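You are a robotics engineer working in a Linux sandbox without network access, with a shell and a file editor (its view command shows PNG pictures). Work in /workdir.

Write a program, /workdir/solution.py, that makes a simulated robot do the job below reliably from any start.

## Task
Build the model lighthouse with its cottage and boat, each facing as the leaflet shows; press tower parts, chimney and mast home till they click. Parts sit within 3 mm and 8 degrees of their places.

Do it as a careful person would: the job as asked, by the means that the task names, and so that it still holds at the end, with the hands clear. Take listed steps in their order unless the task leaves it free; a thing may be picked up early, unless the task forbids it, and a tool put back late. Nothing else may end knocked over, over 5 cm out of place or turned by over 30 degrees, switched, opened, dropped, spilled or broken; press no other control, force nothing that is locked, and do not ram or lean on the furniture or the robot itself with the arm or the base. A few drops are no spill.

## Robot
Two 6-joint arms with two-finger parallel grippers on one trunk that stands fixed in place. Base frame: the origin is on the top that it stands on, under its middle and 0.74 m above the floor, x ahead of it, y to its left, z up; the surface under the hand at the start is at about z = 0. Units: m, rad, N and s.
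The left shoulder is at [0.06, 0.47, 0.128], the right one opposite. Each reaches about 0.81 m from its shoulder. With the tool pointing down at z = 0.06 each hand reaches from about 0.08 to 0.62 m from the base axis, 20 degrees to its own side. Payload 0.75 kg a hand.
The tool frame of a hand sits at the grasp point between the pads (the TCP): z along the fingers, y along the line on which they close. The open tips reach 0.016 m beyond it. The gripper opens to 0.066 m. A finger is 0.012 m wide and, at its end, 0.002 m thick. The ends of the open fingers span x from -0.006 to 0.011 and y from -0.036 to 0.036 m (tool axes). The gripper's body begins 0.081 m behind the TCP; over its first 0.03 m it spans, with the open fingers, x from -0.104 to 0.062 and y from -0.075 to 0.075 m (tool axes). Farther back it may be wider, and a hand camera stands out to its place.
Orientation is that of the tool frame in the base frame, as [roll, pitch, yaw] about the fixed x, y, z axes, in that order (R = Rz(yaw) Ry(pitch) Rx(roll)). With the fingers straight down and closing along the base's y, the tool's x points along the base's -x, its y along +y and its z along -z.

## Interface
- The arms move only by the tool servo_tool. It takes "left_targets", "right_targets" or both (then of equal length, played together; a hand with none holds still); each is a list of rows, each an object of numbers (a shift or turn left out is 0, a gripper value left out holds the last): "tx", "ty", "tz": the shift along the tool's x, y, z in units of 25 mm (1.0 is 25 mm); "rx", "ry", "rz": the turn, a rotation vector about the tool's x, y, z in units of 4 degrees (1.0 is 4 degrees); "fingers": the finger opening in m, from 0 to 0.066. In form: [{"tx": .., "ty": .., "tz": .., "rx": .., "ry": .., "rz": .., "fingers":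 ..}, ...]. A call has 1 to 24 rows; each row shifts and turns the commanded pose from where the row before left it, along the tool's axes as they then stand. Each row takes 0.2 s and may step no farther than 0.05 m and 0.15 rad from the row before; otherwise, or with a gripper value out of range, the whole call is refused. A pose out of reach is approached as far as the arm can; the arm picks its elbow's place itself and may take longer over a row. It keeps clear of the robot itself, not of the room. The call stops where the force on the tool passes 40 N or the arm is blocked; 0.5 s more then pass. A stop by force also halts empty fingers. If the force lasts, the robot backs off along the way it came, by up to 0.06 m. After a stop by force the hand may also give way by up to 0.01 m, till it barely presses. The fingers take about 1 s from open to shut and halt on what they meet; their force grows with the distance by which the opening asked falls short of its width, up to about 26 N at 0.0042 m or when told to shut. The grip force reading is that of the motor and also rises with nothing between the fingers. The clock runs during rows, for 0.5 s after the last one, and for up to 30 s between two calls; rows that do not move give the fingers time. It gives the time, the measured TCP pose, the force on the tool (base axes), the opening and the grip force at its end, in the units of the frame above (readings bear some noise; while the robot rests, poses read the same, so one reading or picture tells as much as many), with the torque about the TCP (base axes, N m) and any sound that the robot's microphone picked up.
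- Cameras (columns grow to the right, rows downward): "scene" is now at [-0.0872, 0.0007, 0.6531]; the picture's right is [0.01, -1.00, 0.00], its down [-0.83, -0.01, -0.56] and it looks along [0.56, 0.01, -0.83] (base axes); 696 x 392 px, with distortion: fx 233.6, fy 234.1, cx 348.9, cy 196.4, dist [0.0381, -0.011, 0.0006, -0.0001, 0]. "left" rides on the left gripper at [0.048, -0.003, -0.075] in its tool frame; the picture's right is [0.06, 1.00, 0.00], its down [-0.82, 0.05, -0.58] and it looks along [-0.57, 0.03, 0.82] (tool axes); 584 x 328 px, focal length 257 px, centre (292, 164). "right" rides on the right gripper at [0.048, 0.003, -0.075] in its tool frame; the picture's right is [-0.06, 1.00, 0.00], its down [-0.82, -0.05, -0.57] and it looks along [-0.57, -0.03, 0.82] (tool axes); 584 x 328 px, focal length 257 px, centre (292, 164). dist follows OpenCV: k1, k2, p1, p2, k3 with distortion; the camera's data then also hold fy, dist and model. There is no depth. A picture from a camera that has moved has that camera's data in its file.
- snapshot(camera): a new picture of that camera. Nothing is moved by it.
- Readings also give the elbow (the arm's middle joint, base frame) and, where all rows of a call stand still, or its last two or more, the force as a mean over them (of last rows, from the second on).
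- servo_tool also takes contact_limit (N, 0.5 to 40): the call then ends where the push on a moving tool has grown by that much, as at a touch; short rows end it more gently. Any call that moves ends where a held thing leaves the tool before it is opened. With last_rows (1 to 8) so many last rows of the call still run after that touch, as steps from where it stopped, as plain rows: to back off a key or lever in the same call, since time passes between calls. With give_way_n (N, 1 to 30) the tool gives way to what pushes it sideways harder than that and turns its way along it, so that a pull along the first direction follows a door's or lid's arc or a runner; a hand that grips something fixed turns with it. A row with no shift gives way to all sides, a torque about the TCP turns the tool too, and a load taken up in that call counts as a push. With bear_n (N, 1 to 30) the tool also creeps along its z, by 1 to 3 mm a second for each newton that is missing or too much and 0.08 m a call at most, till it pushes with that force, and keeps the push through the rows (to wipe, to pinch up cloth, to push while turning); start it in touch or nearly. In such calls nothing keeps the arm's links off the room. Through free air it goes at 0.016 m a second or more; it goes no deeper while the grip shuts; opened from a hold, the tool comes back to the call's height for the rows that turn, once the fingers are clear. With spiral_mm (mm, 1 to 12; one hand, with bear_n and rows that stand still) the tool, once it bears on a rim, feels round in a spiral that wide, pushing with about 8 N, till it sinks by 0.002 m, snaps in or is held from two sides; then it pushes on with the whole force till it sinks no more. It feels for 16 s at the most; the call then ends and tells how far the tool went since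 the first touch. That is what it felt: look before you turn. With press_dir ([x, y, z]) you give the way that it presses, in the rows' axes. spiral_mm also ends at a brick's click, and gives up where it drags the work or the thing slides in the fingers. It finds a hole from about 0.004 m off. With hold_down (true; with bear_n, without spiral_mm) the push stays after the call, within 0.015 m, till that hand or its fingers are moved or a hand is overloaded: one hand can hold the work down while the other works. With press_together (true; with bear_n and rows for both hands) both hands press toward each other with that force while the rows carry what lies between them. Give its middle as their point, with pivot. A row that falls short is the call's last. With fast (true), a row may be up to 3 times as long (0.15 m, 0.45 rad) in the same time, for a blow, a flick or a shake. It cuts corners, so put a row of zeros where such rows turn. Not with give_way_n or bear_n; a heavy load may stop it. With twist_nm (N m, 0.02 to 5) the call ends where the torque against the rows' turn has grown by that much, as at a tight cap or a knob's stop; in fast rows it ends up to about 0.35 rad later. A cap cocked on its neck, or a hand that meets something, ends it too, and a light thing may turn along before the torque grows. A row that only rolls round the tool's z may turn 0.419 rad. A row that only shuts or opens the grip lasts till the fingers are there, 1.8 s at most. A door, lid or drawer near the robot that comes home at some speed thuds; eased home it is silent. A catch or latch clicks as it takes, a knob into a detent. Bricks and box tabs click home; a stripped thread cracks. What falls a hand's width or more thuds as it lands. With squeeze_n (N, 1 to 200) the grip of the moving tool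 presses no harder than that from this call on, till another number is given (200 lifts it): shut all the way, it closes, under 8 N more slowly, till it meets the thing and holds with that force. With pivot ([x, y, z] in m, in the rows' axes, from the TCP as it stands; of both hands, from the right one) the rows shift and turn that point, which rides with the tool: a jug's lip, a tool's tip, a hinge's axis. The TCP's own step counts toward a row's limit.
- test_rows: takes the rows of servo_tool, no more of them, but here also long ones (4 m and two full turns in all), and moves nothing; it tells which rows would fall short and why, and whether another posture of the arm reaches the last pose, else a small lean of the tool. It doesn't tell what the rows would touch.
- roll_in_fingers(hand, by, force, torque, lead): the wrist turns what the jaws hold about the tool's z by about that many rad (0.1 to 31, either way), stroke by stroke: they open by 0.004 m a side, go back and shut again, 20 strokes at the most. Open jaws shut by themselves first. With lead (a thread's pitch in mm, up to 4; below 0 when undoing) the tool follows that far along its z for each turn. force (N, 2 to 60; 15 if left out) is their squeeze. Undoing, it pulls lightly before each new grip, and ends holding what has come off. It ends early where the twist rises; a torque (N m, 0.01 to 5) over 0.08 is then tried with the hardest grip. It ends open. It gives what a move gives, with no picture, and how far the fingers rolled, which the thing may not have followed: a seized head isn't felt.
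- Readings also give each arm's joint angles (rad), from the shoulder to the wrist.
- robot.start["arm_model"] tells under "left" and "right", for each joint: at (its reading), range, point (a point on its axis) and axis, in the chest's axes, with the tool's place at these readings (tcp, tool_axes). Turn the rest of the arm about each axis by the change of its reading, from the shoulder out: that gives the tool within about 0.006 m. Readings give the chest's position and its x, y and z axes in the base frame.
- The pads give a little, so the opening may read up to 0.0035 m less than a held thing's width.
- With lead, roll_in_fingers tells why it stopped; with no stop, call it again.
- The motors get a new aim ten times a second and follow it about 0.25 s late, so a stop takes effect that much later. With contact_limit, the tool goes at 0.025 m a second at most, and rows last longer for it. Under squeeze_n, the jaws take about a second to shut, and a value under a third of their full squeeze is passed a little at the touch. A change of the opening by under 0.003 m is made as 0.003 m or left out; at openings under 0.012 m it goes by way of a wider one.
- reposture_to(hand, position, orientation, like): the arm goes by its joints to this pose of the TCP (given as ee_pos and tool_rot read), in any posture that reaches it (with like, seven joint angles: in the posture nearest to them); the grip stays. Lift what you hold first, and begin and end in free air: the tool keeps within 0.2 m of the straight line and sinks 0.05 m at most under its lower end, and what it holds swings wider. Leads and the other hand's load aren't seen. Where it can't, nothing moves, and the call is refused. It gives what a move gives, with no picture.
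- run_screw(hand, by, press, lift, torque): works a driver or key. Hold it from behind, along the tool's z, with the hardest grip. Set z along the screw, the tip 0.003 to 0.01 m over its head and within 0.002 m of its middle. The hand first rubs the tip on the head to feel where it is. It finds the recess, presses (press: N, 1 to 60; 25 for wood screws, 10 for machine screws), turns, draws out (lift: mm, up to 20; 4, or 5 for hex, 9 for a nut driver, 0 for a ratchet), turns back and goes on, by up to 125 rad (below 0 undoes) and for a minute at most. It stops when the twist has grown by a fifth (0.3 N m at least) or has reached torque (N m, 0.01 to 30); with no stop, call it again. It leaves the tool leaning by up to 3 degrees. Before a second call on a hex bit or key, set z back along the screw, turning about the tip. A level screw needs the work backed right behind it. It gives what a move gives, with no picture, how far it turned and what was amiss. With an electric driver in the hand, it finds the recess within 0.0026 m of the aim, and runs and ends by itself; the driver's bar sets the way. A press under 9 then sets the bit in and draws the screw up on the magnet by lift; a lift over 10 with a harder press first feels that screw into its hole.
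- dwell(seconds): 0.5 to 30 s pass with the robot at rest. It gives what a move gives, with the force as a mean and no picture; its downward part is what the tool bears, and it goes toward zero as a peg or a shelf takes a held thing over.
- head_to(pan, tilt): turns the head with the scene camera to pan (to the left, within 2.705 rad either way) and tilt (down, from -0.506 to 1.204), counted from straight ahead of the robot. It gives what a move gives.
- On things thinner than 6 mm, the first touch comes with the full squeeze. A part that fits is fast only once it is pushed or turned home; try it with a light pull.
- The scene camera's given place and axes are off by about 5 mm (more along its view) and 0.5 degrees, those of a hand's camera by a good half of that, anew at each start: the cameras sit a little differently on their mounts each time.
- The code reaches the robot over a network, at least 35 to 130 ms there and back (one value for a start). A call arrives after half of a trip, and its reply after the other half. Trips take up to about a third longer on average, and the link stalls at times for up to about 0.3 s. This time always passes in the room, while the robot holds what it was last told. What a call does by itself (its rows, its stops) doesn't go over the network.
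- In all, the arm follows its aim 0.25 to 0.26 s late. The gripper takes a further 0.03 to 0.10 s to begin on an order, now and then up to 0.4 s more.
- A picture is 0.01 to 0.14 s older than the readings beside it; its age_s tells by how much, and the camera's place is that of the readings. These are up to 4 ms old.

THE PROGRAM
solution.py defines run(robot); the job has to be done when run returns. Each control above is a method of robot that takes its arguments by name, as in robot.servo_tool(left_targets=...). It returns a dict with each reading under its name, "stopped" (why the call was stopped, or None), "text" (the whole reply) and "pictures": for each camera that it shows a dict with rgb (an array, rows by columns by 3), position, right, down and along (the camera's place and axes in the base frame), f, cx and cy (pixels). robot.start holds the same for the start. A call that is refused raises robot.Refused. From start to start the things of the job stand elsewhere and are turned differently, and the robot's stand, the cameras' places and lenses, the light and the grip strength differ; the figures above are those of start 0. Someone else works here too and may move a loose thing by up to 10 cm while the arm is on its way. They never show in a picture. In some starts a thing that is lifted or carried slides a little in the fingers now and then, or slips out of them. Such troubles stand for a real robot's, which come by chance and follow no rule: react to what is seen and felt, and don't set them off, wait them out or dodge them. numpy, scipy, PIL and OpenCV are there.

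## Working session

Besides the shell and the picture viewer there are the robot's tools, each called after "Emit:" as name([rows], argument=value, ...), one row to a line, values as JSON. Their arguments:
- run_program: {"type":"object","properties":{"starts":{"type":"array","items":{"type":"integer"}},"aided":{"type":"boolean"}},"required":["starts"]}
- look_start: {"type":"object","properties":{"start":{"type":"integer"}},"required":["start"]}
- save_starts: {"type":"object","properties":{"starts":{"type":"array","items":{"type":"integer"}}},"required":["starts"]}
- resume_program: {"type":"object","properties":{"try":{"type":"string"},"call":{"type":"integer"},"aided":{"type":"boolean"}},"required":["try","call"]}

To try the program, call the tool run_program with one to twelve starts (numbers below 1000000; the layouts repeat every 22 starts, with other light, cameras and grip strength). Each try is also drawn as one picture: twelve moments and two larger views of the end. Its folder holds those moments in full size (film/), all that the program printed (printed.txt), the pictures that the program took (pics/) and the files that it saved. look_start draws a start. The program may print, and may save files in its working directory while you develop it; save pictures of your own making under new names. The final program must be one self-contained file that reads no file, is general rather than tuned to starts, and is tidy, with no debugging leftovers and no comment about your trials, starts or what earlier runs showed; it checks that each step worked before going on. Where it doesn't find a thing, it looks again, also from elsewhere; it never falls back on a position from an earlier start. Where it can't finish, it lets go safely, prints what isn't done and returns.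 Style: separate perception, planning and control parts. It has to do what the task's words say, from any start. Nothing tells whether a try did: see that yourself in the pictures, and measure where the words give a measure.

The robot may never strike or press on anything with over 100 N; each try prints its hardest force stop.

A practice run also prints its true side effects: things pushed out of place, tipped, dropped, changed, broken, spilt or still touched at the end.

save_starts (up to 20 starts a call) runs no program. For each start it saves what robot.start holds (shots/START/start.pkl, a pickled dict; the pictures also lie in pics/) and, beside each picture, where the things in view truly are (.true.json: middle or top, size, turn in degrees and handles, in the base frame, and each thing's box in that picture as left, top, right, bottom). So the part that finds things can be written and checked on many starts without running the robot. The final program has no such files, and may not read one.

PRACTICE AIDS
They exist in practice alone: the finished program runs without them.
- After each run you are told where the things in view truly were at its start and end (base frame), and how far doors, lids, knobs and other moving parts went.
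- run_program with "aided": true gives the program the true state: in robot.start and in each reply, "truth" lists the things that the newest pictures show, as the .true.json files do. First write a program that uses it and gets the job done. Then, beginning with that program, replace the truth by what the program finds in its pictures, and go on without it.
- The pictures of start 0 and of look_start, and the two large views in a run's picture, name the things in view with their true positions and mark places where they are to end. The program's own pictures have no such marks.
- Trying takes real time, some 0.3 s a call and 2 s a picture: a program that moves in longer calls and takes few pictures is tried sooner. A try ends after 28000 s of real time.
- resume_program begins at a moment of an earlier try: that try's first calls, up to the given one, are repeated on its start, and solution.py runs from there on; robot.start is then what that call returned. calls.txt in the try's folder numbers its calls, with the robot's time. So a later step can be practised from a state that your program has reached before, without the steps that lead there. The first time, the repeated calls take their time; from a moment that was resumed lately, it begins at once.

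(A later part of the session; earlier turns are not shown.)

```bash
cd /workdir && cat src/80_scout.py
```

```text
# ======================================================================================
# Control: looking around
# ======================================================================================

HEAD_POSES = ((0, 0.9), (0.3, 0.75), (-0.3, 0.75), (0, 1.15), (0, 0.55))    # pan and tilt
SEARCH_PLACES = ((0.62, 0.25), (0.65, 0.05), (0.42, 0.3), (0.38, 0.05), (0.42, -0.3), (0.62, -0.3), (0.65, -0.1),
                 (0.5, 0.5), (0.25, 0.2), (0.25, -0.2), (0.5, -0.5))
STANDINGS = ((0.2, spread(1.5 * MM, 3 * DEG)), (1, spread(3 * MM, 7 * DEG)), (1, spread(6 * MM, 18 * DEG)))    # share of the peg's height, doubt
FACING_EVIDENCE = 800    # in pixels times log odds
PARKED = np.array([0.0, -0.25, 1.55, 0, 1.3, 0])


def oblique_and_new(target, shots, slant=35 * DEG, fronts=np.zeros((1, 3))):
    """Rates lines of sight: best are those at a slant, well apart from the earlier shots' and against the fronts."""
    earlier = np.reshape([shot.sight(target) for shot in shots], (-1, 3))

    def merit(sights):
        apart = np.arccos(np.clip(sights @ earlier.T, -1, 1)).min(1, initial=1.2)
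        return 3 * apart - ((np.arccos(-sights[:, 2]) - slant) / (18 * DEG)) ** 2 + 9 * np.maximum(-sights @ fronts.T, 0).mean(1)
    return merit


class Scout:
    """Takes the cameras where they are needed, and keeps the world up to date."""

    def __init__(self, robot, world, arms):
        self.robot, self.world, self.arms = robot, world, arms
        self.blanks = defaultdict(list)     # places where a close look didn't find a part
        self.mirages = defaultdict(list)    # places where the fingers didn't

    def park(self, side):
        if np.abs(self.arms[side].tool.joints - PARKED).max() > 0.15:
            self.arms[side].travel(PARKED)

    def call(self, side):
        """Gives an arm the table to itself."""
        if not self.world.held(OTHER[side]):
            self.park(OTHER[side])
        return self.arms[side]

    def overview(self, pan, tilt):
        self.world.hear(self.robot.head_to(pan=pan, tilt=tilt))
        return View(self.world.hear(self.robot.snapshot(camera="scene"))["pictures"]["scene"])

    def spot(self, view, kind, names, allowed):
        """Looks for large things of one kind in a picture of the whole table."""
        world = self.world
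        for guess in [] if all(map(world.knows, names)) else guess_places(world, [view], kind, [np.eye(4)], allowed, len(names) + 1):
            wanted = [name for name in names if not world.knows(name)]
            if wanted and guess.score > 0.38 and not taken(world, kind, guess.pose):
                world.put(wanted[0], kind, guess.pose, resting_doubt(kind, guess.pose, 10 * MM, 1.5 * DEG))
        return all(map(world.knows, names))

    def survey_table(self):
        """Finds the leaflet's stand, gets the arms out of the picture, and finds the island, the trays and any clutter."""
        world = self.world
        for pose in HEAD_POSES:
            if world.knows("leaflet") or self.spot(self.overview(*pose), KINDS["leaflet"], ["leaflet"], lambda places: places[:, 0] < 0.45):
                break
        for side in SIDES:
            self.park(side)
        for pose in HEAD_POSES:
            view = self.overview(*pose)
            if self.spot(view, KINDS["island"], ["island"], in_workspace):
                world.ground.survey(view, world.present(), world.things["island"].middle())
                complete = self.spot(view, KINDS["tray"], ["first tray", "second tray"], lambda places: world.ground.firm(places, 0.08))
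                world.ground.survey(view, world.present(), world.things["island"].middle())
                if complete:
                    return
        if not world.knows("island"):
            raise Trouble("the island isn't to be seen")

    def look(self, arm, things, shifted=()):
        """Takes a picture and fits things in it, in this order; shifted tells how far some may have been shifted."""
        shot = arm.shoot()
        for thing in dict.fromkeys(things):
            self.world.sight(shot, thing, dict(shifted).get(thing))
        return shot

    def visit(self, sides, target, distance, merit):
        """Takes a hand's camera to a view of a target; gives the arm, or None."""
        plan = plan_view(self.world, [side for side in sides if not self.world.held(side)], target, distance, merit)
        if plan is None:
            return None
        arm = self.call(plan[0])
        if self.world.openings[arm.side] < WIDE_OPEN - 0.004:
            arm.grip(WIDE_OPEN)
        with suppress(Trouble):
            arm.travel(plan[1])
            return arm
        return None

    def survey_kit(self):
        """Looks at the island and the trays with both hands, which also shows where the hands truly are."""
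        self.find_fixtures()
        fixtures, shots = [thing for thing in self.world.present() if thing.kind.name in ("island", "tray")], []
        for side in SIDES:
            for thing in fixtures:
                if thing.kind.name == "island" or thing.placed()[1, 3] * SHOULDER[side][1] > 0:
                    target, earlier = thing.placed()[:3, 3], []
                    for _ in range(2):
                        arm = self.visit([side], target, 0.16 + 0.85 * thing.kind.mesh.radius, oblique_and_new(target, earlier))
                        if arm is not None:
                            earlier.append(self.look(arm, [thing] + [other for other in fixtures if other is not thing]))
                    shots += earlier
        for thing in fixtures:
            thing.lost = not any(shot.qualities.get(thing.name, 0) > 0.6 for shot in shots)
            if thing.lost:
                raise Trouble(f"the {thing.name} isn't where it seemed to be")
        return shots

    def landmarks(self, place, but=None):
        """The known things around a place by which a camera can tell where it is, the island first."""
        things = [thing for thing in self.world.near(place, 0.13) if thing is not but and thing.kind.name != "leaflet"]
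        return [self.world.things["island"]] + things[:7]

    def audit(self, shot):
        """Gives the things that matter which a shot should show, but doesn't. Loose ones are lost, fitted ones suspect."""
        gone = [thing for thing in shot.absent
                if (thing.kind.on or thing.kind.large) and (thing.parent is None or (thing.home and not thing.kind.clicks))]
        for thing in gone:
            thing.lost, thing.suspect, thing.home = not thing.home, thing.home, False
        return gone

    def possible(self, kind, places):
        """Whether a part is worth looking for at these places."""
        blanks = np.reshape(self.blanks[kind], (-1, 1, 3))
        reach = np.min([norm((places - SHOULDER[side])[:, :2]) for side in SIDES], 0)
        return self.world.ground.firm(places, 0) & (reach > 0.22) & (norm((places - blanks)[..., :2]) > 0.02).all(0)

    def likely(self, kind, places):
        """Leaves out the edges of the table and the leaflet, which can pass for a part, and where the fingers have twice met nothing."""
        world = self.world
        empty = norm((places - np.reshape(self.mirages[kind], (-1, 1, 3)))[..., :2]) < 0.08
        apart = not world.knows("leaflet") or outside_of(world.things["leaflet"], places) > 0.025
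        return self.possible(kind, places) & world.ground.firm(places, 0.015) & apart & (empty.sum(0) < 2)

    def take_stock(self):
        """Finds all parts; those that aren't clear from afar, or aren't on a tray, get a closer look."""
        world = self.world
        for thing, score in identify(world, world.views(self.survey_kit()), first_rests, self.likely, (0.55, 0.4)).items():
            if score < 0.55 or not world.floor(thing.middle()[None])[0]:
                self.examine(thing)
        self.search(first_rests, self.likely)
        for thing in world.present():
            if thing.kind.stand and thing.upright():
                place = thing.placed()[:3, 3] * (1, 1, 0)
                world.put(thing.kind.stand, KINDS[thing.kind.stand], frame(place + UP * world.floor(place[None])), spread(MM, DEG), thing)

    def examine(self, thing):
        """Looks at a loose piece from close by till it is clear how it lies and faces, or that it isn't there."""
        world, kind, shots, fronts, place = self.world, thing.kind, [], np.zeros((1, 3)), thing.middle()
        thing.faced = False
        for _ in range(6):
            arm = self.visit(SIDES, place, 0.15, oblique_and_new(place, shots, 40 * DEG, fronts))
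            if arm is None:
                break
            shots.append(self.look(arm, self.landmarks(place, thing)))
            if len(shots) <= 2:
                score = recognise(world, world.views(shots), thing, place)
                if thing.lost or (len(shots) == 1 and (score < 0.6 or not thing.upright())):
                    continue
            elif thing.lost:
                break
            if kind.facings > 1 and thing.upright():
                poses, scores = facings(world, world.views(shots), thing)
                likely = poses[scores > -FACING_EVIDENCE]
                thing.pose, fronts = poses[scores.argmax()], -likely[:, :3, 1]
                thing.faced = (likely[:, :3, 0] @ thing.pose[:3, 0]).min() > np.cos(12 * DEG)
            if (world.sight(shots[-1], thing) or 0) > GOOD_FIT and (thing.faced or kind.facings == 1 or not thing.upright()):
                break
        thing.lost |= not shots
        thing.examined = not thing.lost
        if thing.lost:
            self.blanks[kind].append(place)

    def inspect(self, thing):
        """Looks from two sides how a piece stands at its place. It is lost if it isn't there."""
        world, shots, place = self.world, [], self.world.own_seat(thing)[:3, 3]
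        if world.clicked(thing):
            return world.reseat(thing, 0, STANDINGS[0][1])
        thing.lost, thing.suspect, thing.home = True, False, False
        for _ in range(2):
            arm = self.visit(SIDES, place, 0.17, oblique_and_new(place, shots, 60 * DEG))
            if arm is None:
                break
            shots.append(self.look(arm, self.landmarks(place)))
            for height, doubt in STANDINGS if thing.lost else ():
                world.reseat(thing, height * thing.kind.depth * MM, doubt)
                thing.lost = (world.sight(shots[-1], thing) or 0) < GOOD_FIT
                if not thing.lost:
                    break
            else:
                world.sight(shots[-1], thing) if thing.known() else None
        if any(shot.qualities.get(thing.name, 1) < SURE_FIT for shot in shots):
            reconsider(world, world.views(shots), thing)
        thing.examined = not thing.lost

    def accept(self, thing):
        """Enters that a piece sits in its place."""
        world, support = self.world, self.world.things[thing.kind.on]
        play = (0.15 * DEG, 0.15 * DEG, 1.5 * DEG) if thing.kind.clicks else (0.3 * DEG, 0.3 * DEG, 3 * DEG)
        world.belief.measure(thing, support, world.own_seat(thing), np.linalg.inv(spread(0.3 * MM, play)))
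        thing.home, thing.suspect = True, False

    def review(self):
        """Looks again at the pieces that no click holds. Those that have left their places become suspect."""
        world = self.world
        for root in [kind for kind in PARTS if kind.on == "island" and not kind.clicks]:
            things = [thing for thing in world.fitted() if stack(thing.kind)[0] is root and not thing.kind.clicks]
            place = things[-1].middle()
            arm = self.visit(SIDES, place, 0.19, oblique_and_new(place, [], 50 * DEG))
            if arm is not None:
                shot = self.look(arm, self.landmarks(place) + things, dict.fromkeys(things, STANDINGS[1][1]))
                for thing in things:
                    if thing in shot.absent or not world.sits(thing):
                        thing.home, thing.suspect = False, True

    def search(self, resting, allowed):
        """Looks for the missing parts: around the places where they were last seen, and then all over the table."""
        world, shots, lasts, visits = self.world, [], {}, Counter()
        places = [np.array([x, y, 0]) for x, y in SEARCH_PLACES]
        while places:
            missing = [kind for kind in PARTS if not world.knows(kind.name)]
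            if not missing:
                return
            for kind in missing:
                if kind.name in world.things and not self.blanks[kind]:
                    lasts.setdefault(kind, world.things[kind.name].middle() * (1, 1, 0))
            kind = min(missing, key=lambda kind: visits[kind] + 3 * (kind not in lasts))
            places.sort(key=lambda place: norm(place - lasts.get(kind, place)))
            target = lasts[kind] if kind in lasts and visits[kind] < 3 else places.pop(0)
            visits[kind] += 1
            arm = self.visit(SIDES, target, 0.26, oblique_and_new(target, shots[-2:], 25 * DEG))
            if arm is not None:
                shots.append(self.look(arm, self.landmarks(target)))
                self.audit(shots[-1])
                self.find_fixtures()
                thresholds = (0.5, 0.2) if len(shots) > 1 else (0.6,)
                for thing in identify(world, world.views(shots[-2:]), resting, allowed, thresholds):
                    self.examine(thing)

    def find_fixtures(self):
        """Finds the island and the trays again if any of them has been moved."""
        moved = [thing for thing in self.world.things.values() if thing.lost and thing.kind.large]
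        if moved:
            self.survey_table()
        for thing in moved:
            target, shots = thing.middle(), []
            for _ in range(2 * thing.known()):
                arm = self.visit(SIDES, target, 0.3, oblique_and_new(target, shots))
                if arm is not None:
                    shots.append(self.look(arm, [thing] + self.landmarks(target)))
            if not thing.known():
                del self.world.things[thing.name]

    def find_missing(self):
        self.find_fixtures()
        for allowed in (self.likely, self.possible):
            self.blanks.clear()
            self.search(rests, allowed)
        for kind in PARTS:
            if not self.world.knows(kind.name):
                raise GiveUp(f"the {kind.name} isn't to be found")
```

Emit:
run_program(starts=[198,199,200,201,202,203,204,205,206,207,208,209])

```text
start 198: the program ran to its end; ended at 3620 s after 1466 calls; force stops 0; side effects: none; picture: runs/059_start198/film.png
truly, at the start (base frame, m): model island middle [0.52, -0.01, 0.02], turned 90.0 degrees; model beacon middle [0.637, -0.3, 0.02], turned 91.0 degrees; model cottage middle [0.396, 0.059, 0.018], turned -36.0 degrees; cottage roof middle [0.422, 0.295, 0.023], turned -12.0 degrees; model fishing boat middle [0.528, 0.366, 0.018], turned -128.0 degrees; wheelhouse middle [0.603, 0.241, 0.014], turned -98.0 degrees; tower foot middle [0.441, -0.23, 0.028], turned 76.0 degrees; wide red tower ring middle [0.538, -0.384, 0.026], turned 91.0 degrees; wide white tower ring middle [0.631, -0.223, 0.026], turned 91.0 degrees; narrow red tower ring middle [0.532, -0.299, 0.026], turned 91.0 degrees; narrow white tower ring middle [0.638, -0.378, 0.026], turned 91.0 degrees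; tower gallery middle [0.438, -0.385, 0.015], turned 91.0 degrees; lantern glass middle [0.437, -0.305, 0.023], turned 91.0 degrees; lantern dome middle [0.536, -0.219, 0.024], turned 91.0 degrees; model chimney middle [0.684, 0.086, 0.007], turned -141.0 degrees; model mast middle [0.627, 0.204, 0.036], turned 89.0 degrees
truly, at the end (base frame, m): model island middle [0.52, -0.01, 0.02], turned 90.0 degrees; model beacon middle [0.501, -0.077, 0.232], turned 82.0 degrees; model cottage middle [0.396, 0.059, 0.018], turned -36.0 degrees; cottage roof middle [0.422, 0.295, 0.023], turned -12.0 degrees; model fishing boat middle [0.528, 0.366, 0.018], turned -128.0 degrees; wheelhouse middle [0.603, 0.241, 0.014], turned -98.0 degrees; tower foot middle [0.502, -0.076, 0.054], turned 89.0 degrees; wide red tower ring middle [0.502, -0.076, 0.09], turned 100.0 degrees; wide white tower ring middle [0.502, -0.076, 0.124], turned 111.0 degrees; narrow red tower ring middle [0.502, -0.076, 0.158], turned 140.0 degrees; narrow white tower ring middle [0.502, -0.076, 0.192], turned 114.0 degrees; tower gallery middle [0.502, -0.076, 0.216], turned 71.0 degrees; lantern glass middle [0.482, -0.313, 0.023], turned 91.0 degrees; lantern dome middle [0.535, -0.219, 0.024], turned 90.0 degrees; model chimney middle [0.684, 0.086, 0.007], turned -141.0 degrees; model mast middle [0.627, 0.204, 0.036], turned 89.0 degrees
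Trying again: the glass isn't where it was
Trying again: no arm can bring the glass to its place
Giving up: the glass isn't to be found.
Not done: glass, dome, cottage, roof, chimney, boat, wheelhouse, mast.

start 199: the program ran to its end; ended at 1610 s after 1210 calls; force stops 0; side effects: none; picture: runs/059_start199/film.png
truly, at the start (base frame, m): model island middle [0.506, 0.002, 0.02], turned 94.0 degrees; model beacon middle [0.651, -0.278, 0.02], turned 97.0 degrees; model cottage middle [0.587, 0.195, 0.022], turned -168.0 degrees; cottage roof middle [0.493, 0.344, 0.023], turned 55.0 degrees; model fishing boat middle [0.576, 0.365, 0.018], turned 53.0 degrees; wheelhouse middle [0.635, 0.374, 0.014], turned 168.0 degrees; tower foot middle [0.448, -0.23, 0.028], turned 82.0 degrees; wide red tower ring middle [0.561, -0.372, 0.026], turned 97.0 degrees; wide white tower ring middle [0.636, -0.202, 0.026], turned 97.0 degrees; narrow red tower ring middle [0.546, -0.288, 0.026], turned 97.0 degrees; narrow white tower ring middle [0.66, -0.355, 0.026], turned 97.0 degrees; tower gallery middle [0.462, -0.384, 0.015], turned 97.0 degrees; lantern glass middle [0.452, -0.305, 0.023], turned 97.0 degrees; lantern dome middle [0.541, -0.208, 0.024], turned 97.0 degrees; model chimney middle [0.393, 0.086, 0.007], turned 103.0 degrees; model mast middle [0.64, 0.21, 0.036], turned 90.0 degrees
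truly, at the end (base frame, m): model island middle [0.506, 0.002, 0.02], turned 94.0 degrees; model cottage middle [0.47, 0.026, 0.047], turned 94.0 degrees; cottage roof middle [0.47, 0.026, 0.077], turned 94.0 degrees; model fishing boat middle [0.544, 0.069, 0.03], turned 94.0 degrees; wheelhouse middle [0.545, 0.05, 0.044], turned 93.0 degrees; tower foot middle [0.492, -0.065, 0.054], turned 94.0 degrees; wide red tower ring middle [0.492, -0.065, 0.09], turned 130.0 degrees; wide white tower ring middle [0.492, -0.065, 0.124], turned 121.0 degrees; narrow red tower ring middle [0.492, -0.065, 0.158], turned 121.0 degrees; narrow white tower ring middle [0.492, -0.065, 0.192], turned 130.0 degrees; tower gallery middle [0.492, -0.065, 0.215], turned 91.0 degrees; lantern glass middle [0.492, -0.065, 0.238], turned 31.0 degrees; lantern dome middle [0.492, -0.065, 0.27], turned 80.0 degrees; model chimney middle [0.469, 0.043, 0.095], turned 134.0 degrees; model mast middle [0.543, 0.082, 0.066], turned 64.0 degrees; blue t-shirt middle [0.301, -0.555, 0.039], its own corners (two of the hem, then the upper outer ends) [[0.297, -0.478, 0.007], [0.328, -0.561, 0.002], [0.201, -0.575, 0.001], [0.373, -0.499, 0.003]], the middle of its top edge [0.226, -0.616, 0.007], 15% lying open
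The model is built.

start 200: the program ran to its end; ended at 1495 s after 1137 calls; force stops 0; side effects: none; picture: runs/059_start200/film.png
truly, at the start (base frame, m): model island middle [0.509, -0.05, 0.02], turned 85.0 degrees; model beacon middle [0.625, -0.354, 0.02], turned 88.0 degrees; model cottage middle [0.507, 0.146, 0.022], turned 139.0 degrees; cottage roof middle [0.424, 0.234, 0.023], turned -95.0 degrees; model fishing boat middle [0.593, 0.303, 0.018], turned -155.0 degrees; wheelhouse middle [0.471, 0.326, 0.014], turned -14.0 degrees; tower foot middle [0.434, -0.274, 0.028], turned 73.0 degrees; wide red tower ring middle [0.522, -0.433, 0.026], turned 88.0 degrees; wide white tower ring middle [0.624, -0.277, 0.026], turned 88.0 degrees; narrow red tower ring middle [0.52, -0.348, 0.026], turned 88.0 degrees; narrow white tower ring middle [0.622, -0.432, 0.026], turned 88.0 degrees; tower gallery middle [0.422, -0.429, 0.015], turned 88.0 degrees; lantern glass middle [0.425, -0.349, 0.023], turned 88.0 degrees; lantern dome middle [0.529, -0.268, 0.024], turned 88.0 degrees; model chimney middle [0.588, 0.12, 0.011], turned -142.0 degrees; model mast middle [0.64, 0.16, 0.036], turned 90.0 degrees
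truly, at the end (base frame, m): model island middle [0.509, -0.05, 0.02], turned 85.0 degrees; model cottage middle [0.477, -0.021, 0.047], turned 85.0 degrees; cottage roof middle [0.477, -0.02, 0.077], turned 85.0 degrees; model fishing boat middle [0.557, 0.011, 0.03], turned 85.0 degrees; wheelhouse middle [0.555, -0.008, 0.044], turned -95.0 degrees; tower foot middle [0.485, -0.114, 0.054], turned 86.0 degrees; wide red tower ring middle [0.485, -0.114, 0.09], turned 132.0 degrees; wide white tower ring middle [0.485, -0.114, 0.124], turned 118.0 degrees; narrow red tower ring middle [0.485, -0.114, 0.158], turned 117.0 degrees; narrow white tower ring middle [0.485, -0.114, 0.192], turned 121.0 degrees; tower gallery middle [0.485, -0.114, 0.215], turned -177.0 degrees; lantern glass middle [0.485, -0.114, 0.238], turned 59.0 degrees; lantern dome middle [0.485, -0.114, 0.27], turned 61.0 degrees; model chimney middle [0.479, -0.003, 0.095], turned 176.0 degrees; model mast middle [0.558, 0.023, 0.066], turned 64.0 degrees; blue t-shirt middle [0.301, -0.605, 0.039], its own corners (two of the hem, then the upper outer ends) [[0.297, -0.528, 0.007], [0.328, -0.611, 0.002], [0.201, -0.625, 0.001], [0.373, -0.549, 0.003]], the middle of its top edge [0.226, -0.666, 0.007], 15% lying open
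The model is built.

start 201: the program ran to its end; ended at 1585 s after 1177 calls; force stops 0; side effects: none; picture: runs/059_start201/film.png
truly, at the start (base frame, m): model island middle [0.517, -0.013, 0.02], turned 86.0 degrees; model beacon middle [0.638, -0.316, 0.02], turned 88.0 degrees; model cottage middle [0.394, 0.067, 0.018], turned -92.0 degrees; cottage roof middle [0.468, 0.298, 0.023], turned 129.0 degrees; model fishing boat middle [0.548, 0.359, 0.018], turned -2.0 degrees; wheelhouse middle [0.656, 0.313, 0.014], turned -127.0 degrees; tower foot middle [0.446, -0.238, 0.028], turned 73.0 degrees; wide red tower ring middle [0.535, -0.396, 0.026], turned 88.0 degrees; wide white tower ring middle [0.636, -0.239, 0.026], turned 88.0 degrees; narrow red tower ring middle [0.533, -0.311, 0.026], turned 88.0 degrees; narrow white tower ring middle [0.636, -0.394, 0.026], turned 88.0 degrees; tower gallery middle [0.436, -0.393, 0.015], turned 88.0 degrees; lantern glass middle [0.438, -0.313, 0.023], turned 88.0 degrees; lantern dome middle [0.541, -0.231, 0.024], turned 88.0 degrees; model chimney middle [0.431, 0.216, 0.011], turned 116.0 degrees; model mast middle [0.639, 0.215, 0.036], turned 89.0 degrees
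truly, at the end (base frame, m): model island middle [0.517, -0.013, 0.02], turned 86.0 degrees; model cottage middle [0.484, 0.015, 0.047], turned 87.0 degrees; cottage roof middle [0.484, 0.015, 0.077], turned 88.0 degrees; model fishing boat middle [0.563, 0.048, 0.03], turned 86.0 degrees; wheelhouse middle [0.562, 0.029, 0.044], turned 176.0 degrees; tower foot middle [0.494, -0.078, 0.054], turned 87.0 degrees; wide red tower ring middle [0.494, -0.078, 0.09], turned 154.0 degrees; wide white tower ring middle [0.494, -0.078, 0.124], turned 116.0 degrees; narrow red tower ring middle [0.494, -0.078, 0.158], turned 52.0 degrees; narrow white tower ring middle [0.494, -0.078, 0.193], turned 105.0 degrees; tower gallery middle [0.494, -0.078, 0.216], turned 73.0 degrees; lantern glass middle [0.494, -0.078, 0.238], turned 62.0 degrees; lantern dome middle [0.494, -0.078, 0.27], turned 74.0 degrees; model chimney middle [0.485, 0.032, 0.095], turned 129.0 degrees; model mast middle [0.564, 0.061, 0.066], turned 79.0 degrees; blue t-shirt middle [0.301, -0.555, 0.039], its own corners (two of the hem, then the upper outer ends) [[0.297, -0.478, 0.007], [0.328, -0.561, 0.002], [0.201, -0.575, 0.001], [0.373, -0.499, 0.003]], the middle of its top edge [0.226, -0.616, 0.007], 15% lying open
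Trying again: the narrow red ring isn't where it was
The model is built.

start 202: the program ran to its end; ended at 3107 s after 2148 calls; force stops 0; side effects: none; picture: runs/059_start202/film.png
truly, at the start (base frame, m): model island middle [0.446, -0.046, 0.02], turned -93.0 degrees; model beacon middle [0.642, -0.357, 0.02], turned 88.0 degrees; model cottage middle [0.459, 0.157, 0.022], turned 10.0 degrees; cottage roof middle [0.667, 0.23, 0.023], turned -68.0 degrees; model fishing boat middle [0.57, 0.306, 0.018], turned 130.0 degrees; wheelhouse middle [0.465, 0.257, 0.014], turned -128.0 degrees; tower foot middle [0.45, -0.278, 0.028], turned 73.0 degrees; wide red tower ring middle [0.539, -0.436, 0.026], turned 88.0 degrees; wide white tower ring middle [0.64, -0.28, 0.026], turned 88.0 degrees; narrow red tower ring middle [0.537, -0.351, 0.026], turned 88.0 degrees; narrow white tower ring middle [0.639, -0.435, 0.026], turned 88.0 degrees; tower gallery middle [0.439, -0.433, 0.015], turned 88.0 degrees; lantern glass middle [0.442, -0.353, 0.023], turned 88.0 degrees; lantern dome middle [0.545, -0.271, 0.024], turned 88.0 degrees; model chimney middle [0.708, 0.067, 0.007], turned -155.0 degrees; model mast middle [0.64, 0.16, 0.036], turned 90.0 degrees
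truly, at the end (base frame, m): model island middle [0.446, -0.046, 0.02], turned -93.0 degrees; model cottage middle [0.478, -0.074, 0.047], turned -93.0 degrees; cottage roof middle [0.478, -0.074, 0.077], turned -93.0 degrees; model fishing boat middle [0.4, -0.108, 0.03], turned -93.0 degrees; wheelhouse middle [0.401, -0.089, 0.044], turned 87.0 degrees; tower foot middle [0.467, 0.019, 0.054], turned -92.0 degrees; wide red tower ring middle [0.467, 0.019, 0.09], turned 97.0 degrees; wide white tower ring middle [0.467, 0.019, 0.124], turned 103.0 degrees; narrow red tower ring middle [0.467, 0.019, 0.158], turned 83.0 degrees; narrow white tower ring middle [0.467, 0.019, 0.192], turned 104.0 degrees; tower gallery middle [0.467, 0.019, 0.216], turned 24.0 degrees; lantern glass middle [0.467, 0.019, 0.238], turned 15.0 degrees; lantern dome middle [0.467, 0.019, 0.27], turned 25.0 degrees; model chimney middle [0.477, -0.091, 0.095], turned 39.0 degrees; model mast middle [0.399, -0.121, 0.066], turned 0.0 degrees; blue t-shirt middle [0.301, -0.605, 0.039], its own corners (two of the hem, then the upper outer ends) [[0.297, -0.528, 0.007], [0.328, -0.611, 0.002], [0.201, -0.625, 0.001], [0.373, -0.549, 0.003]], the middle of its top edge [0.226, -0.666, 0.007], 15% lying open
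Trying again: the beacon doesn't go onto its peg
Trying again: the mast isn't where it was
The model is built.

start 203: the program ran to its end; ended at 1800 s after 1272 calls; force stops 0; side effects: none; picture: runs/059_start203/film.png
truly, at the start (base frame, m): model island middle [0.52, -0.01, 0.02], turned 90.0 degrees; model beacon middle [0.63, -0.29, 0.02], turned 93.0 degrees; model cottage middle [0.394, 0.029, 0.018], turned 145.0 degrees; cottage roof middle [0.49, 0.336, 0.023], turned -166.0 degrees; model fishing boat middle [0.618, 0.373, 0.018], turned -97.0 degrees; wheelhouse middle [0.607, 0.276, 0.014], turned -60.0 degrees; tower foot middle [0.431, -0.228, 0.028], turned 78.0 degrees; wide red tower ring middle [0.534, -0.378, 0.026], turned 93.0 degrees; wide white tower ring middle [0.621, -0.213, 0.026], turned 93.0 degrees; narrow red tower ring middle [0.525, -0.293, 0.026], turned 93.0 degrees; narrow white tower ring middle [0.634, -0.368, 0.026], turned 93.0 degrees; tower gallery middle [0.434, -0.383, 0.015], turned 93.0 degrees; lantern glass middle [0.43, -0.303, 0.023], turned 93.0 degrees; lantern dome middle [0.526, -0.213, 0.024], turned 93.0 degrees; model chimney middle [0.621, 0.063, 0.007], turned -138.0 degrees; model mast middle [0.64, 0.21, 0.036], turned 90.0 degrees
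truly, at the end (base frame, m): model island middle [0.52, -0.01, 0.02], turned 90.0 degrees; model cottage middle [0.486, 0.016, 0.047], turned 90.0 degrees; cottage roof middle [0.486, 0.016, 0.077], turned 90.0 degrees; model fishing boat middle [0.562, 0.054, 0.03], turned 90.0 degrees; wheelhouse middle [0.562, 0.036, 0.044], turned -180.0 degrees; tower foot middle [0.502, -0.076, 0.054], turned 90.0 degrees; wide red tower ring middle [0.502, -0.076, 0.09], turned 134.0 degrees; wide white tower ring middle [0.502, -0.076, 0.124], turned 114.0 degrees; narrow red tower ring middle [0.502, -0.076, 0.158], turned 80.0 degrees; narrow white tower ring middle [0.502, -0.076, 0.193], turned 141.0 degrees; tower gallery middle [0.502, -0.076, 0.216], turned 173.0 degrees; lantern glass middle [0.502, -0.076, 0.238], turned 55.0 degrees; lantern dome middle [0.502, -0.076, 0.27], turned 140.0 degrees; model chimney middle [0.486, 0.033, 0.095], turned 137.0 degrees; model mast middle [0.562, 0.067, 0.066], turned 70.0 degrees; blue t-shirt middle [0.301, -0.555, 0.039], its own corners (two of the hem, then the upper outer ends) [[0.297, -0.478, 0.007], [0.328, -0.561, 0.002], [0.201, -0.575, 0.001], [0.373, -0.499, 0.003]], the middle of its top edge [0.226, -0.616, 0.007], 15% lying open
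The model is built.

start 204: the program ran to its end; ended at 1863 s after 1446 calls; force stops 0; side effects: none; picture: runs/059_start204/film.png
truly, at the start (base frame, m): model island middle [0.52, 0.04, 0.02], turned 90.0 degrees; model beacon middle [0.64, -0.251, 0.02], turned 85.0 degrees; model cottage middle [0.395, 0.312, 0.022], turned -83.0 degrees; cottage roof middle [0.49, 0.423, 0.023], turned -161.0 degrees; model fishing boat middle [0.562, 0.412, 0.018], turned -105.0 degrees; wheelhouse middle [0.566, 0.301, 0.014], turned -60.0 degrees; tower foot middle [0.452, -0.163, 0.028], turned 70.0 degrees; wide red tower ring middle [0.533, -0.325, 0.026], turned 85.0 degrees; wide white tower ring middle [0.641, -0.174, 0.026], turned 85.0 degrees; narrow red tower ring middle [0.535, -0.24, 0.026], turned 85.0 degrees; narrow white tower ring middle [0.633, -0.329, 0.026], turned 85.0 degrees; tower gallery middle [0.433, -0.317, 0.015], turned 85.0 degrees; lantern glass middle [0.44, -0.237, 0.023], turned 85.0 degrees; lantern dome middle [0.547, -0.161, 0.024], turned 85.0 degrees; model chimney middle [0.415, 0.094, 0.007], turned 141.0 degrees; model mast middle [0.625, 0.254, 0.036], turned 88.0 degrees
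truly, at the end (base frame, m): model island middle [0.52, 0.04, 0.02], turned 90.0 degrees; model cottage middle [0.485, 0.066, 0.047], turned 90.0 degrees; cottage roof middle [0.485, 0.066, 0.077], turned 90.0 degrees; model fishing boat middle [0.563, 0.104, 0.03], turned 90.0 degrees; wheelhouse middle [0.563, 0.085, 0.044], turned -91.0 degrees; tower foot middle [0.502, -0.026, 0.054], turned 90.0 degrees; wide red tower ring middle [0.502, -0.026, 0.09], turned 85.0 degrees; wide white tower ring middle [0.502, -0.026, 0.124], turned 104.0 degrees; narrow red tower ring middle [0.502, -0.026, 0.158], turned 75.0 degrees; narrow white tower ring middle [0.502, -0.026, 0.192], turned 95.0 degrees; tower gallery middle [0.502, -0.026, 0.215], turned 27.0 degrees; lantern glass middle [0.502, -0.026, 0.238], turned 8.0 degrees; lantern dome middle [0.502, -0.026, 0.27], turned 35.0 degrees; model chimney middle [0.485, 0.083, 0.095], turned 165.0 degrees; model mast middle [0.563, 0.117, 0.066], turned 79.0 degrees; blue t-shirt middle [0.301, -0.505, 0.039], its own corners (two of the hem, then the upper outer ends) [[0.297, -0.428, 0.007], [0.328, -0.511, 0.002], [0.201, -0.525, 0.001], [0.373, -0.449, 0.003]], the middle of its top edge [0.226, -0.566, 0.007], 15% lying open
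Not done: 1 of the joints gave no click.

start 205: the program ran to its end; ended at 1595 s after 1198 calls; force stops 0; side effects: none; picture: runs/059_start205/film.png
truly, at the start (base frame, m): model island middle [0.489, -0.002, 0.02], turned 96.0 degrees; model beacon middle [0.65, -0.295, 0.02], turned 86.0 degrees; model cottage middle [0.554, 0.199, 0.022], turned -164.0 degrees; cottage roof middle [0.598, 0.268, 0.023], turned -14.0 degrees; model fishing boat middle [0.57, 0.374, 0.018], turned 175.0 degrees; wheelhouse middle [0.474, 0.283, 0.014], turned 7.0 degrees; tower foot middle [0.46, -0.211, 0.028], turned 71.0 degrees; wide red tower ring middle [0.545, -0.372, 0.026], turned 86.0 degrees; wide white tower ring middle [0.65, -0.218, 0.026], turned 86.0 degrees; narrow red tower ring middle [0.545, -0.287, 0.026], turned 86.0 degrees; narrow white tower ring middle [0.645, -0.373, 0.026], turned 86.0 degrees; tower gallery middle [0.445, -0.366, 0.015], turned 86.0 degrees; lantern glass middle [0.45, -0.286, 0.023], turned 86.0 degrees; lantern dome middle [0.555, -0.207, 0.024], turned 86.0 degrees; model chimney middle [0.405, 0.166, 0.01], turned 106.0 degrees; model mast middle [0.619, 0.217, 0.036], turned 90.0 degrees
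truly, at the end (base frame, m): model island middle [0.489, -0.002, 0.02], turned 96.0 degrees; model cottage middle [0.452, 0.021, 0.047], turned 96.0 degrees; cottage roof middle [0.453, 0.021, 0.077], turned 96.0 degrees; model fishing boat middle [0.525, 0.067, 0.03], turned 96.0 degrees; wheelhouse middle [0.527, 0.048, 0.044], turned 6.0 degrees; tower foot middle [0.478, -0.069, 0.054], turned 97.0 degrees; wide red tower ring middle [0.478, -0.069, 0.09], turned 112.0 degrees; wide white tower ring middle [0.478, -0.069, 0.124], turned 114.0 degrees; narrow red tower ring middle [0.478, -0.069, 0.158], turned 115.0 degrees; narrow white tower ring middle [0.478, -0.069, 0.193], turned 122.0 degrees; tower gallery middle [0.478, -0.069, 0.216], turned 61.0 degrees; lantern glass middle [0.478, -0.069, 0.238], turned 59.0 degrees; lantern dome middle [0.478, -0.069, 0.27], turned 61.0 degrees; model chimney middle [0.451, 0.038, 0.095], turned -180.0 degrees; model mast middle [0.524, 0.08, 0.066], turned 91.0 degrees; blue t-shirt middle [0.301, -0.555, 0.039], its own corners (two of the hem, then the upper outer ends) [[0.297, -0.478, 0.007], [0.328, -0.561, 0.002], [0.201, -0.575, 0.001], [0.373, -0.499, 0.003]], the middle of its top edge [0.226, -0.616, 0.007], 15% lying open
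The model is built.

start 206: the program ran to its end; ended at 1922 s after 1328 calls; force stops 0; side effects: none; picture: runs/059_start206/film.png
truly, at the start (base frame, m): model island middle [0.504, -0.027, 0.02], turned 179.0 degrees; model beacon middle [0.622, -0.345, 0.02], turned 87.0 degrees; model cottage middle [0.414, 0.214, 0.022], turned 68.0 degrees; cottage roof middle [0.424, 0.323, 0.023], turned -8.0 degrees; model fishing boat middle [0.547, 0.299, 0.018], turned -15.0 degrees; wheelhouse middle [0.477, 0.215, 0.014], turned 137.0 degrees; tower foot middle [0.43, -0.263, 0.028], turned 72.0 degrees; wide red tower ring middle [0.518, -0.423, 0.026], turned 87.0 degrees; wide white tower ring middle [0.62, -0.267, 0.026], turned 87.0 degrees; narrow red tower ring middle [0.517, -0.338, 0.026], turned 87.0 degrees; narrow white tower ring middle [0.618, -0.422, 0.026], turned 87.0 degrees; tower gallery middle [0.418, -0.418, 0.015], turned 87.0 degrees; lantern glass middle [0.422, -0.338, 0.023], turned 87.0 degrees; lantern dome middle [0.526, -0.258, 0.024], turned 87.0 degrees; model chimney middle [0.539, 0.074, 0.007], turned 28.0 degrees; model mast middle [0.64, 0.16, 0.036], turned 90.0 degrees
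truly, at the end (base frame, m): model island middle [0.504, -0.027, 0.02], turned 179.0 degrees; model cottage middle [0.478, -0.06, 0.047], turned 179.0 degrees; cottage roof middle [0.478, -0.06, 0.077], turned 178.0 degrees; model fishing boat middle [0.441, 0.018, 0.03], turned 179.0 degrees; wheelhouse middle [0.46, 0.017, 0.044], turned 88.0 degrees; tower foot middle [0.57, -0.047, 0.054], turned 179.0 degrees; wide red tower ring middle [0.57, -0.047, 0.09], turned 78.0 degrees; wide white tower ring middle [0.57, -0.047, 0.124], turned 78.0 degrees; narrow red tower ring middle [0.57, -0.047, 0.158], turned 27.0 degrees; narrow white tower ring middle [0.57, -0.047, 0.192], turned -161.0 degrees; tower gallery middle [0.57, -0.047, 0.215], turned 2.0 degrees; lantern glass middle [0.57, -0.047, 0.238], turned -154.0 degrees; lantern dome middle [0.57, -0.047, 0.27], turned -172.0 degrees; model chimney middle [0.461, -0.06, 0.095], turned 105.0 degrees; model mast middle [0.428, 0.018, 0.066], turned 60.0 degrees; blue t-shirt middle [0.301, -0.605, 0.039], its own corners (two of the hem, then the upper outer ends) [[0.297, -0.528, 0.007], [0.328, -0.611, 0.002], [0.201, -0.625, 0.001], [0.373, -0.549, 0.003]], the middle of its top edge [0.226, -0.666, 0.007], 15% lying open
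The model is built.

start 207: the program ran to its end; ended at 2225 s after 1510 calls; force stops 0; side effects: none; picture: runs/059_start207/film.png
truly, at the start (base frame, m): model island middle [0.516, -0.018, 0.02], turned 14.0 degrees; model beacon middle [0.631, -0.293, 0.02], turned 95.0 degrees; model cottage middle [0.449, 0.21, 0.022], turned 99.0 degrees; cottage roof middle [0.432, 0.348, 0.023], turned -93.0 degrees; model fishing boat middle [0.531, 0.311, 0.018], turned 0.0 degrees; wheelhouse middle [0.632, 0.236, 0.014], turned 97.0 degrees; tower foot middle [0.431, -0.237, 0.028], turned 80.0 degrees; wide red tower ring middle [0.539, -0.384, 0.026], turned 95.0 degrees; wide white tower ring middle [0.62, -0.217, 0.026], turned 95.0 degrees; narrow red tower ring middle [0.527, -0.3, 0.026], turned 95.0 degrees; narrow white tower ring middle [0.638, -0.371, 0.026], turned 95.0 degrees; tower gallery middle [0.439, -0.392, 0.015], turned 95.0 degrees; lantern glass middle [0.432, -0.312, 0.023], turned 95.0 degrees; lantern dome middle [0.525, -0.219, 0.024], turned 95.0 degrees; model chimney middle [0.601, 0.11, 0.007], turned -58.0 degrees; model mast middle [0.644, 0.206, 0.036], turned 89.0 degrees
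truly, at the end (base frame, m): model island middle [0.516, -0.018, 0.02], turned 14.0 degrees; model cottage middle [0.532, 0.021, 0.047], turned 14.0 degrees; cottage roof middle [0.531, 0.021, 0.077], turned 14.0 degrees; model fishing boat middle [0.588, -0.044, 0.03], turned 16.0 degrees; wheelhouse middle [0.57, -0.049, 0.044], turned -74.0 degrees; tower foot middle [0.447, -0.017, 0.054], turned 15.0 degrees; wide red tower ring middle [0.447, -0.017, 0.09], turned 143.0 degrees; wide white tower ring middle [0.447, -0.017, 0.124], turned 119.0 degrees; narrow red tower ring middle [0.447, -0.017, 0.158], turned 144.0 degrees; narrow white tower ring middle [0.447, -0.017, 0.192], turned 149.0 degrees; tower gallery middle [0.447, -0.017, 0.215], turned 179.0 degrees; lantern glass middle [0.447, -0.017, 0.238], turned -151.0 degrees; lantern dome middle [0.447, -0.017, 0.27], turned 148.0 degrees; model chimney middle [0.548, 0.026, 0.095], turned 139.0 degrees; model mast middle [0.601, -0.04, 0.066], turned -27.0 degrees; blue t-shirt middle [0.301, -0.555, 0.039], its own corners (two of the hem, then the upper outer ends) [[0.297, -0.478, 0.007], [0.328, -0.561, 0.002], [0.201, -0.575, 0.001], [0.373, -0.499, 0.003]], the middle of its top edge [0.226, -0.616, 0.007], 15% lying open
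The model is built.

start 208: the program ran to its end; ended at 1370 s after 624 calls; force stops 0; side effects: none; picture: runs/059_start208/film.png
truly, at the start (base frame, m): model island middle [0.518, -0.026, 0.02], turned 92.0 degrees; model beacon middle [0.658, -0.306, 0.02], turned 88.0 degrees; model cottage middle [0.402, 0.019, 0.018], turned -99.0 degrees; cottage roof middle [0.569, 0.359, 0.023], turned -63.0 degrees; model fishing boat middle [0.612, 0.284, 0.018], turned 5.0 degrees; wheelhouse middle [0.544, 0.261, 0.014], turned 135.0 degrees; tower foot middle [0.466, -0.227, 0.028], turned 73.0 degrees; wide red tower ring middle [0.555, -0.386, 0.026], turned 88.0 degrees; wide white tower ring middle [0.656, -0.229, 0.026], turned 88.0 degrees; narrow red tower ring middle [0.553, -0.3, 0.026], turned 88.0 degrees; narrow white tower ring middle [0.655, -0.384, 0.026], turned 88.0 degrees; tower gallery middle [0.455, -0.382, 0.015], turned 88.0 degrees; lantern glass middle [0.458, -0.302, 0.023], turned 88.0 degrees; lantern dome middle [0.561, -0.221, 0.024], turned 88.0 degrees; model chimney middle [0.666, 0.058, 0.007], turned 156.0 degrees; model mast middle [0.616, 0.214, 0.036], turned 84.0 degrees
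truly, at the end (base frame, m): model island middle [0.576, 0.007, 0.02], turned 91.0 degrees; model beacon middle [0.658, -0.306, 0.02], turned 88.0 degrees; model cottage middle [0.402, 0.019, 0.018], turned -99.0 degrees; cottage roof middle [0.569, 0.359, 0.023], turned -63.0 degrees; model fishing boat middle [0.612, 0.284, 0.018], turned 5.0 degrees; wheelhouse middle [0.544, 0.261, 0.014], turned 135.0 degrees; tower foot middle [0.42, -0.132, 0.024], turned -172.0 degrees; wide red tower ring middle [0.555, -0.386, 0.026], turned 88.0 degrees; wide white tower ring middle [0.656, -0.229, 0.026], turned 88.0 degrees; narrow red tower ring middle [0.553, -0.3, 0.026], turned 88.0 degrees; narrow white tower ring middle [0.655, -0.384, 0.026], turned 88.0 degrees; tower gallery middle [0.455, -0.382, 0.015], turned 88.0 degrees; lantern glass middle [0.458, -0.302, 0.023], turned 88.0 degrees; lantern dome middle [0.561, -0.221, 0.024], turned 88.0 degrees; model chimney middle [0.666, 0.058, 0.007], turned 156.0 degrees; model mast middle [0.616, 0.214, 0.036], turned 84.0 degrees
Trying again: no arm can bring the foot to its place
Trying again: no arm can bring the foot to its place
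Trying again: something is in the way of the right hand
Trying again: the fingers don't get hold of the foot
Trying again: the fingers don't get hold of the foot
Trying again: the fingers don't get hold of the foot
Trying again: the island isn't where it was
Trying again: the fingers don't get hold of the foot
Trying again: no arm can bring the foot to its place
Trying again: the fingers don't get hold of the foot
Trying again: the fingers don't get hold of the foot
Trying again: the fingers don't get hold of the foot
Trying again: no arm can bring the foot to its place
Trying again: the fingers don't get hold of the foot
Trying again: the fingers don't get hold of the foot
Trying again: the fingers don't get hold of the foot
Trying again: no arm can bring the foot to its place
Trying again: the fingers don't get hold of the foot
Trying again: no arm can bring the foot to its place
Giving up: the foot can't be got into its place.
Not done: foot, wide red ring, wide white ring, narrow red ring, narrow white ring, gallery, beacon, glass, dome, cottage, roof, chimney, boat, wheelhouse, mast.

start 209: the program ran to its end; ended at 1640 s after 1166 calls; force stops 0; side effects: none; picture: runs/059_start209/film.png
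truly, at the start (base frame, m): model island middle [0.52, -0.017, 0.02], turned 87.0 degrees; model beacon middle [0.616, -0.304, 0.02], turned 86.0 degrees; model cottage middle [0.45, 0.183, 0.022], turned -86.0 degrees; cottage roof middle [0.461, 0.304, 0.023], turned -107.0 degrees; model fishing boat middle [0.651, 0.381, 0.018], turned 143.0 degrees; wheelhouse middle [0.666, 0.254, 0.014], turned -46.0 degrees; tower foot middle [0.426, -0.22, 0.028], turned 71.0 degrees; wide red tower ring middle [0.511, -0.381, 0.026], turned 86.0 degrees; wide white tower ring middle [0.616, -0.227, 0.026], turned 86.0 degrees; narrow red tower ring middle [0.511, -0.296, 0.026], turned 86.0 degrees; narrow white tower ring middle [0.611, -0.382, 0.026], turned 86.0 degrees; tower gallery middle [0.411, -0.374, 0.015], turned 86.0 degrees; lantern glass middle [0.416, -0.295, 0.023], turned 86.0 degrees; lantern dome middle [0.521, -0.216, 0.024], turned 86.0 degrees; model chimney middle [0.408, 0.109, 0.007], turned 80.0 degrees; model mast middle [0.64, 0.21, 0.036], turned 90.0 degrees
truly, at the end (base frame, m): model island middle [0.52, -0.017, 0.02], turned 87.0 degrees; model cottage middle [0.486, 0.011, 0.047], turned 87.0 degrees; cottage roof middle [0.486, 0.011, 0.077], turned 87.0 degrees; model fishing boat middle [0.565, 0.045, 0.03], turned 87.0 degrees; wheelhouse middle [0.564, 0.027, 0.044], turned -93.0 degrees; tower foot middle [0.499, -0.082, 0.054], turned 88.0 degrees; wide red tower ring middle [0.499, -0.082, 0.09], turned 147.0 degrees; wide white tower ring middle [0.499, -0.082, 0.124], turned 114.0 degrees; narrow red tower ring middle [0.499, -0.082, 0.158], turned 146.0 degrees; narrow white tower ring middle [0.499, -0.082, 0.192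], turned 113.0 degrees; tower gallery middle [0.499, -0.082, 0.216], turned -176.0 degrees; lantern glass middle [0.499, -0.082, 0.238], turned 62.0 degrees; lantern dome middle [0.499, -0.082, 0.27], turned 144.0 degrees; model chimney middle [0.487, 0.028, 0.095], turned 156.0 degrees; model mast middle [0.566, 0.058, 0.066], turned 67.0 degrees; blue t-shirt middle [0.301, -0.555, 0.039], its own corners (two of the hem, then the upper outer ends) [[0.297, -0.478, 0.007], [0.328, -0.561, 0.002], [0.201, -0.575, 0.001], [0.373, -0.499, 0.003]], the middle of its top edge [0.226, -0.616, 0.007], 15% lying open
The model is built.
```

```bash
cd /workdir; for s in 198 204 208; do ls runs/059_start$s; ls runs/059_start$s/pics | wc -l; done; ls runs/059_start208/pics | head -40 | tr '\n' ' '; head -30 runs/059_start208/calls.txt | cut -c1-220; cat runs/059_start208/pics/$(ls runs/059_start208/pics | grep json | sed -n 8p)
```

```text
calls.txt
film
film.png
pics
printed.txt
solution.py
644
calls.txt
film
film.png
pics
printed.txt
solution.py
462
calls.txt
film
film.png
pics
printed.txt
solution.py
238
000_left.json 000_left.png 000_right.json 000_right.png 000_scene.json 000_scene.png 004_scene.json 004_scene.png 012_scene.json 012_scene.png 016_left.json 016_left.png 020_left.json 020_left.png 025_left.json 025_left.png 030_left.json 030_left.png 037_right.json 037_right.png 041_right.json 041_right.png 044_right.json 044_right.png 049_right.json 049_right.png 056_left.json 056_left.png 063_right.json 063_right.png 067_right.json 067_right.png 075_left.json 075_left.png 083_right.json 083_right.png 088_right.json 088_right.png 094_right.json 094_right.png 1 0.8 s reposture_to
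2 1.6 s reposture_to
3 2.8 s head_to
4 2.9 s snapshot
5 29.6 s servo_tool
6 30.5 s reposture_to
7 34.3 s servo_tool
8 35.2 s reposture_to
9 36.3 s head_to
10 36.4 s snapshot
11 53.9 s servo_tool
12 54.7 s reposture_to
13 54.9 s snapshot
14 58.1 s servo_tool
15 59.0 s reposture_to
16 59.1 s snapshot
17 64.9 s servo_tool
18 66.3 s servo_tool
19 67.1 s reposture_to
20 67.2 s snapshot
21 73.1 s servo_tool
22 75.1 s servo_tool
23 75.9 s reposture_to
24 76.0 s snapshot
25 81.2 s servo_tool
26 82.0 s reposture_to
27 86.7 s servo_tool
28 87.5 s reposture_to
29 87.7 s snapshot
30 91.4 s servo_tool
{"position": [0.3856, 0.1573, 0.2653], "right": [-0.7688, 0.638, 0.0456], "down": [0.4316, 0.4648, 0.7731], "along": [0.4719, 0.6139, -0.6327], "f": 257.0, "cx": 292.0, "cy": 164.0, "age_s": 0.118}
```

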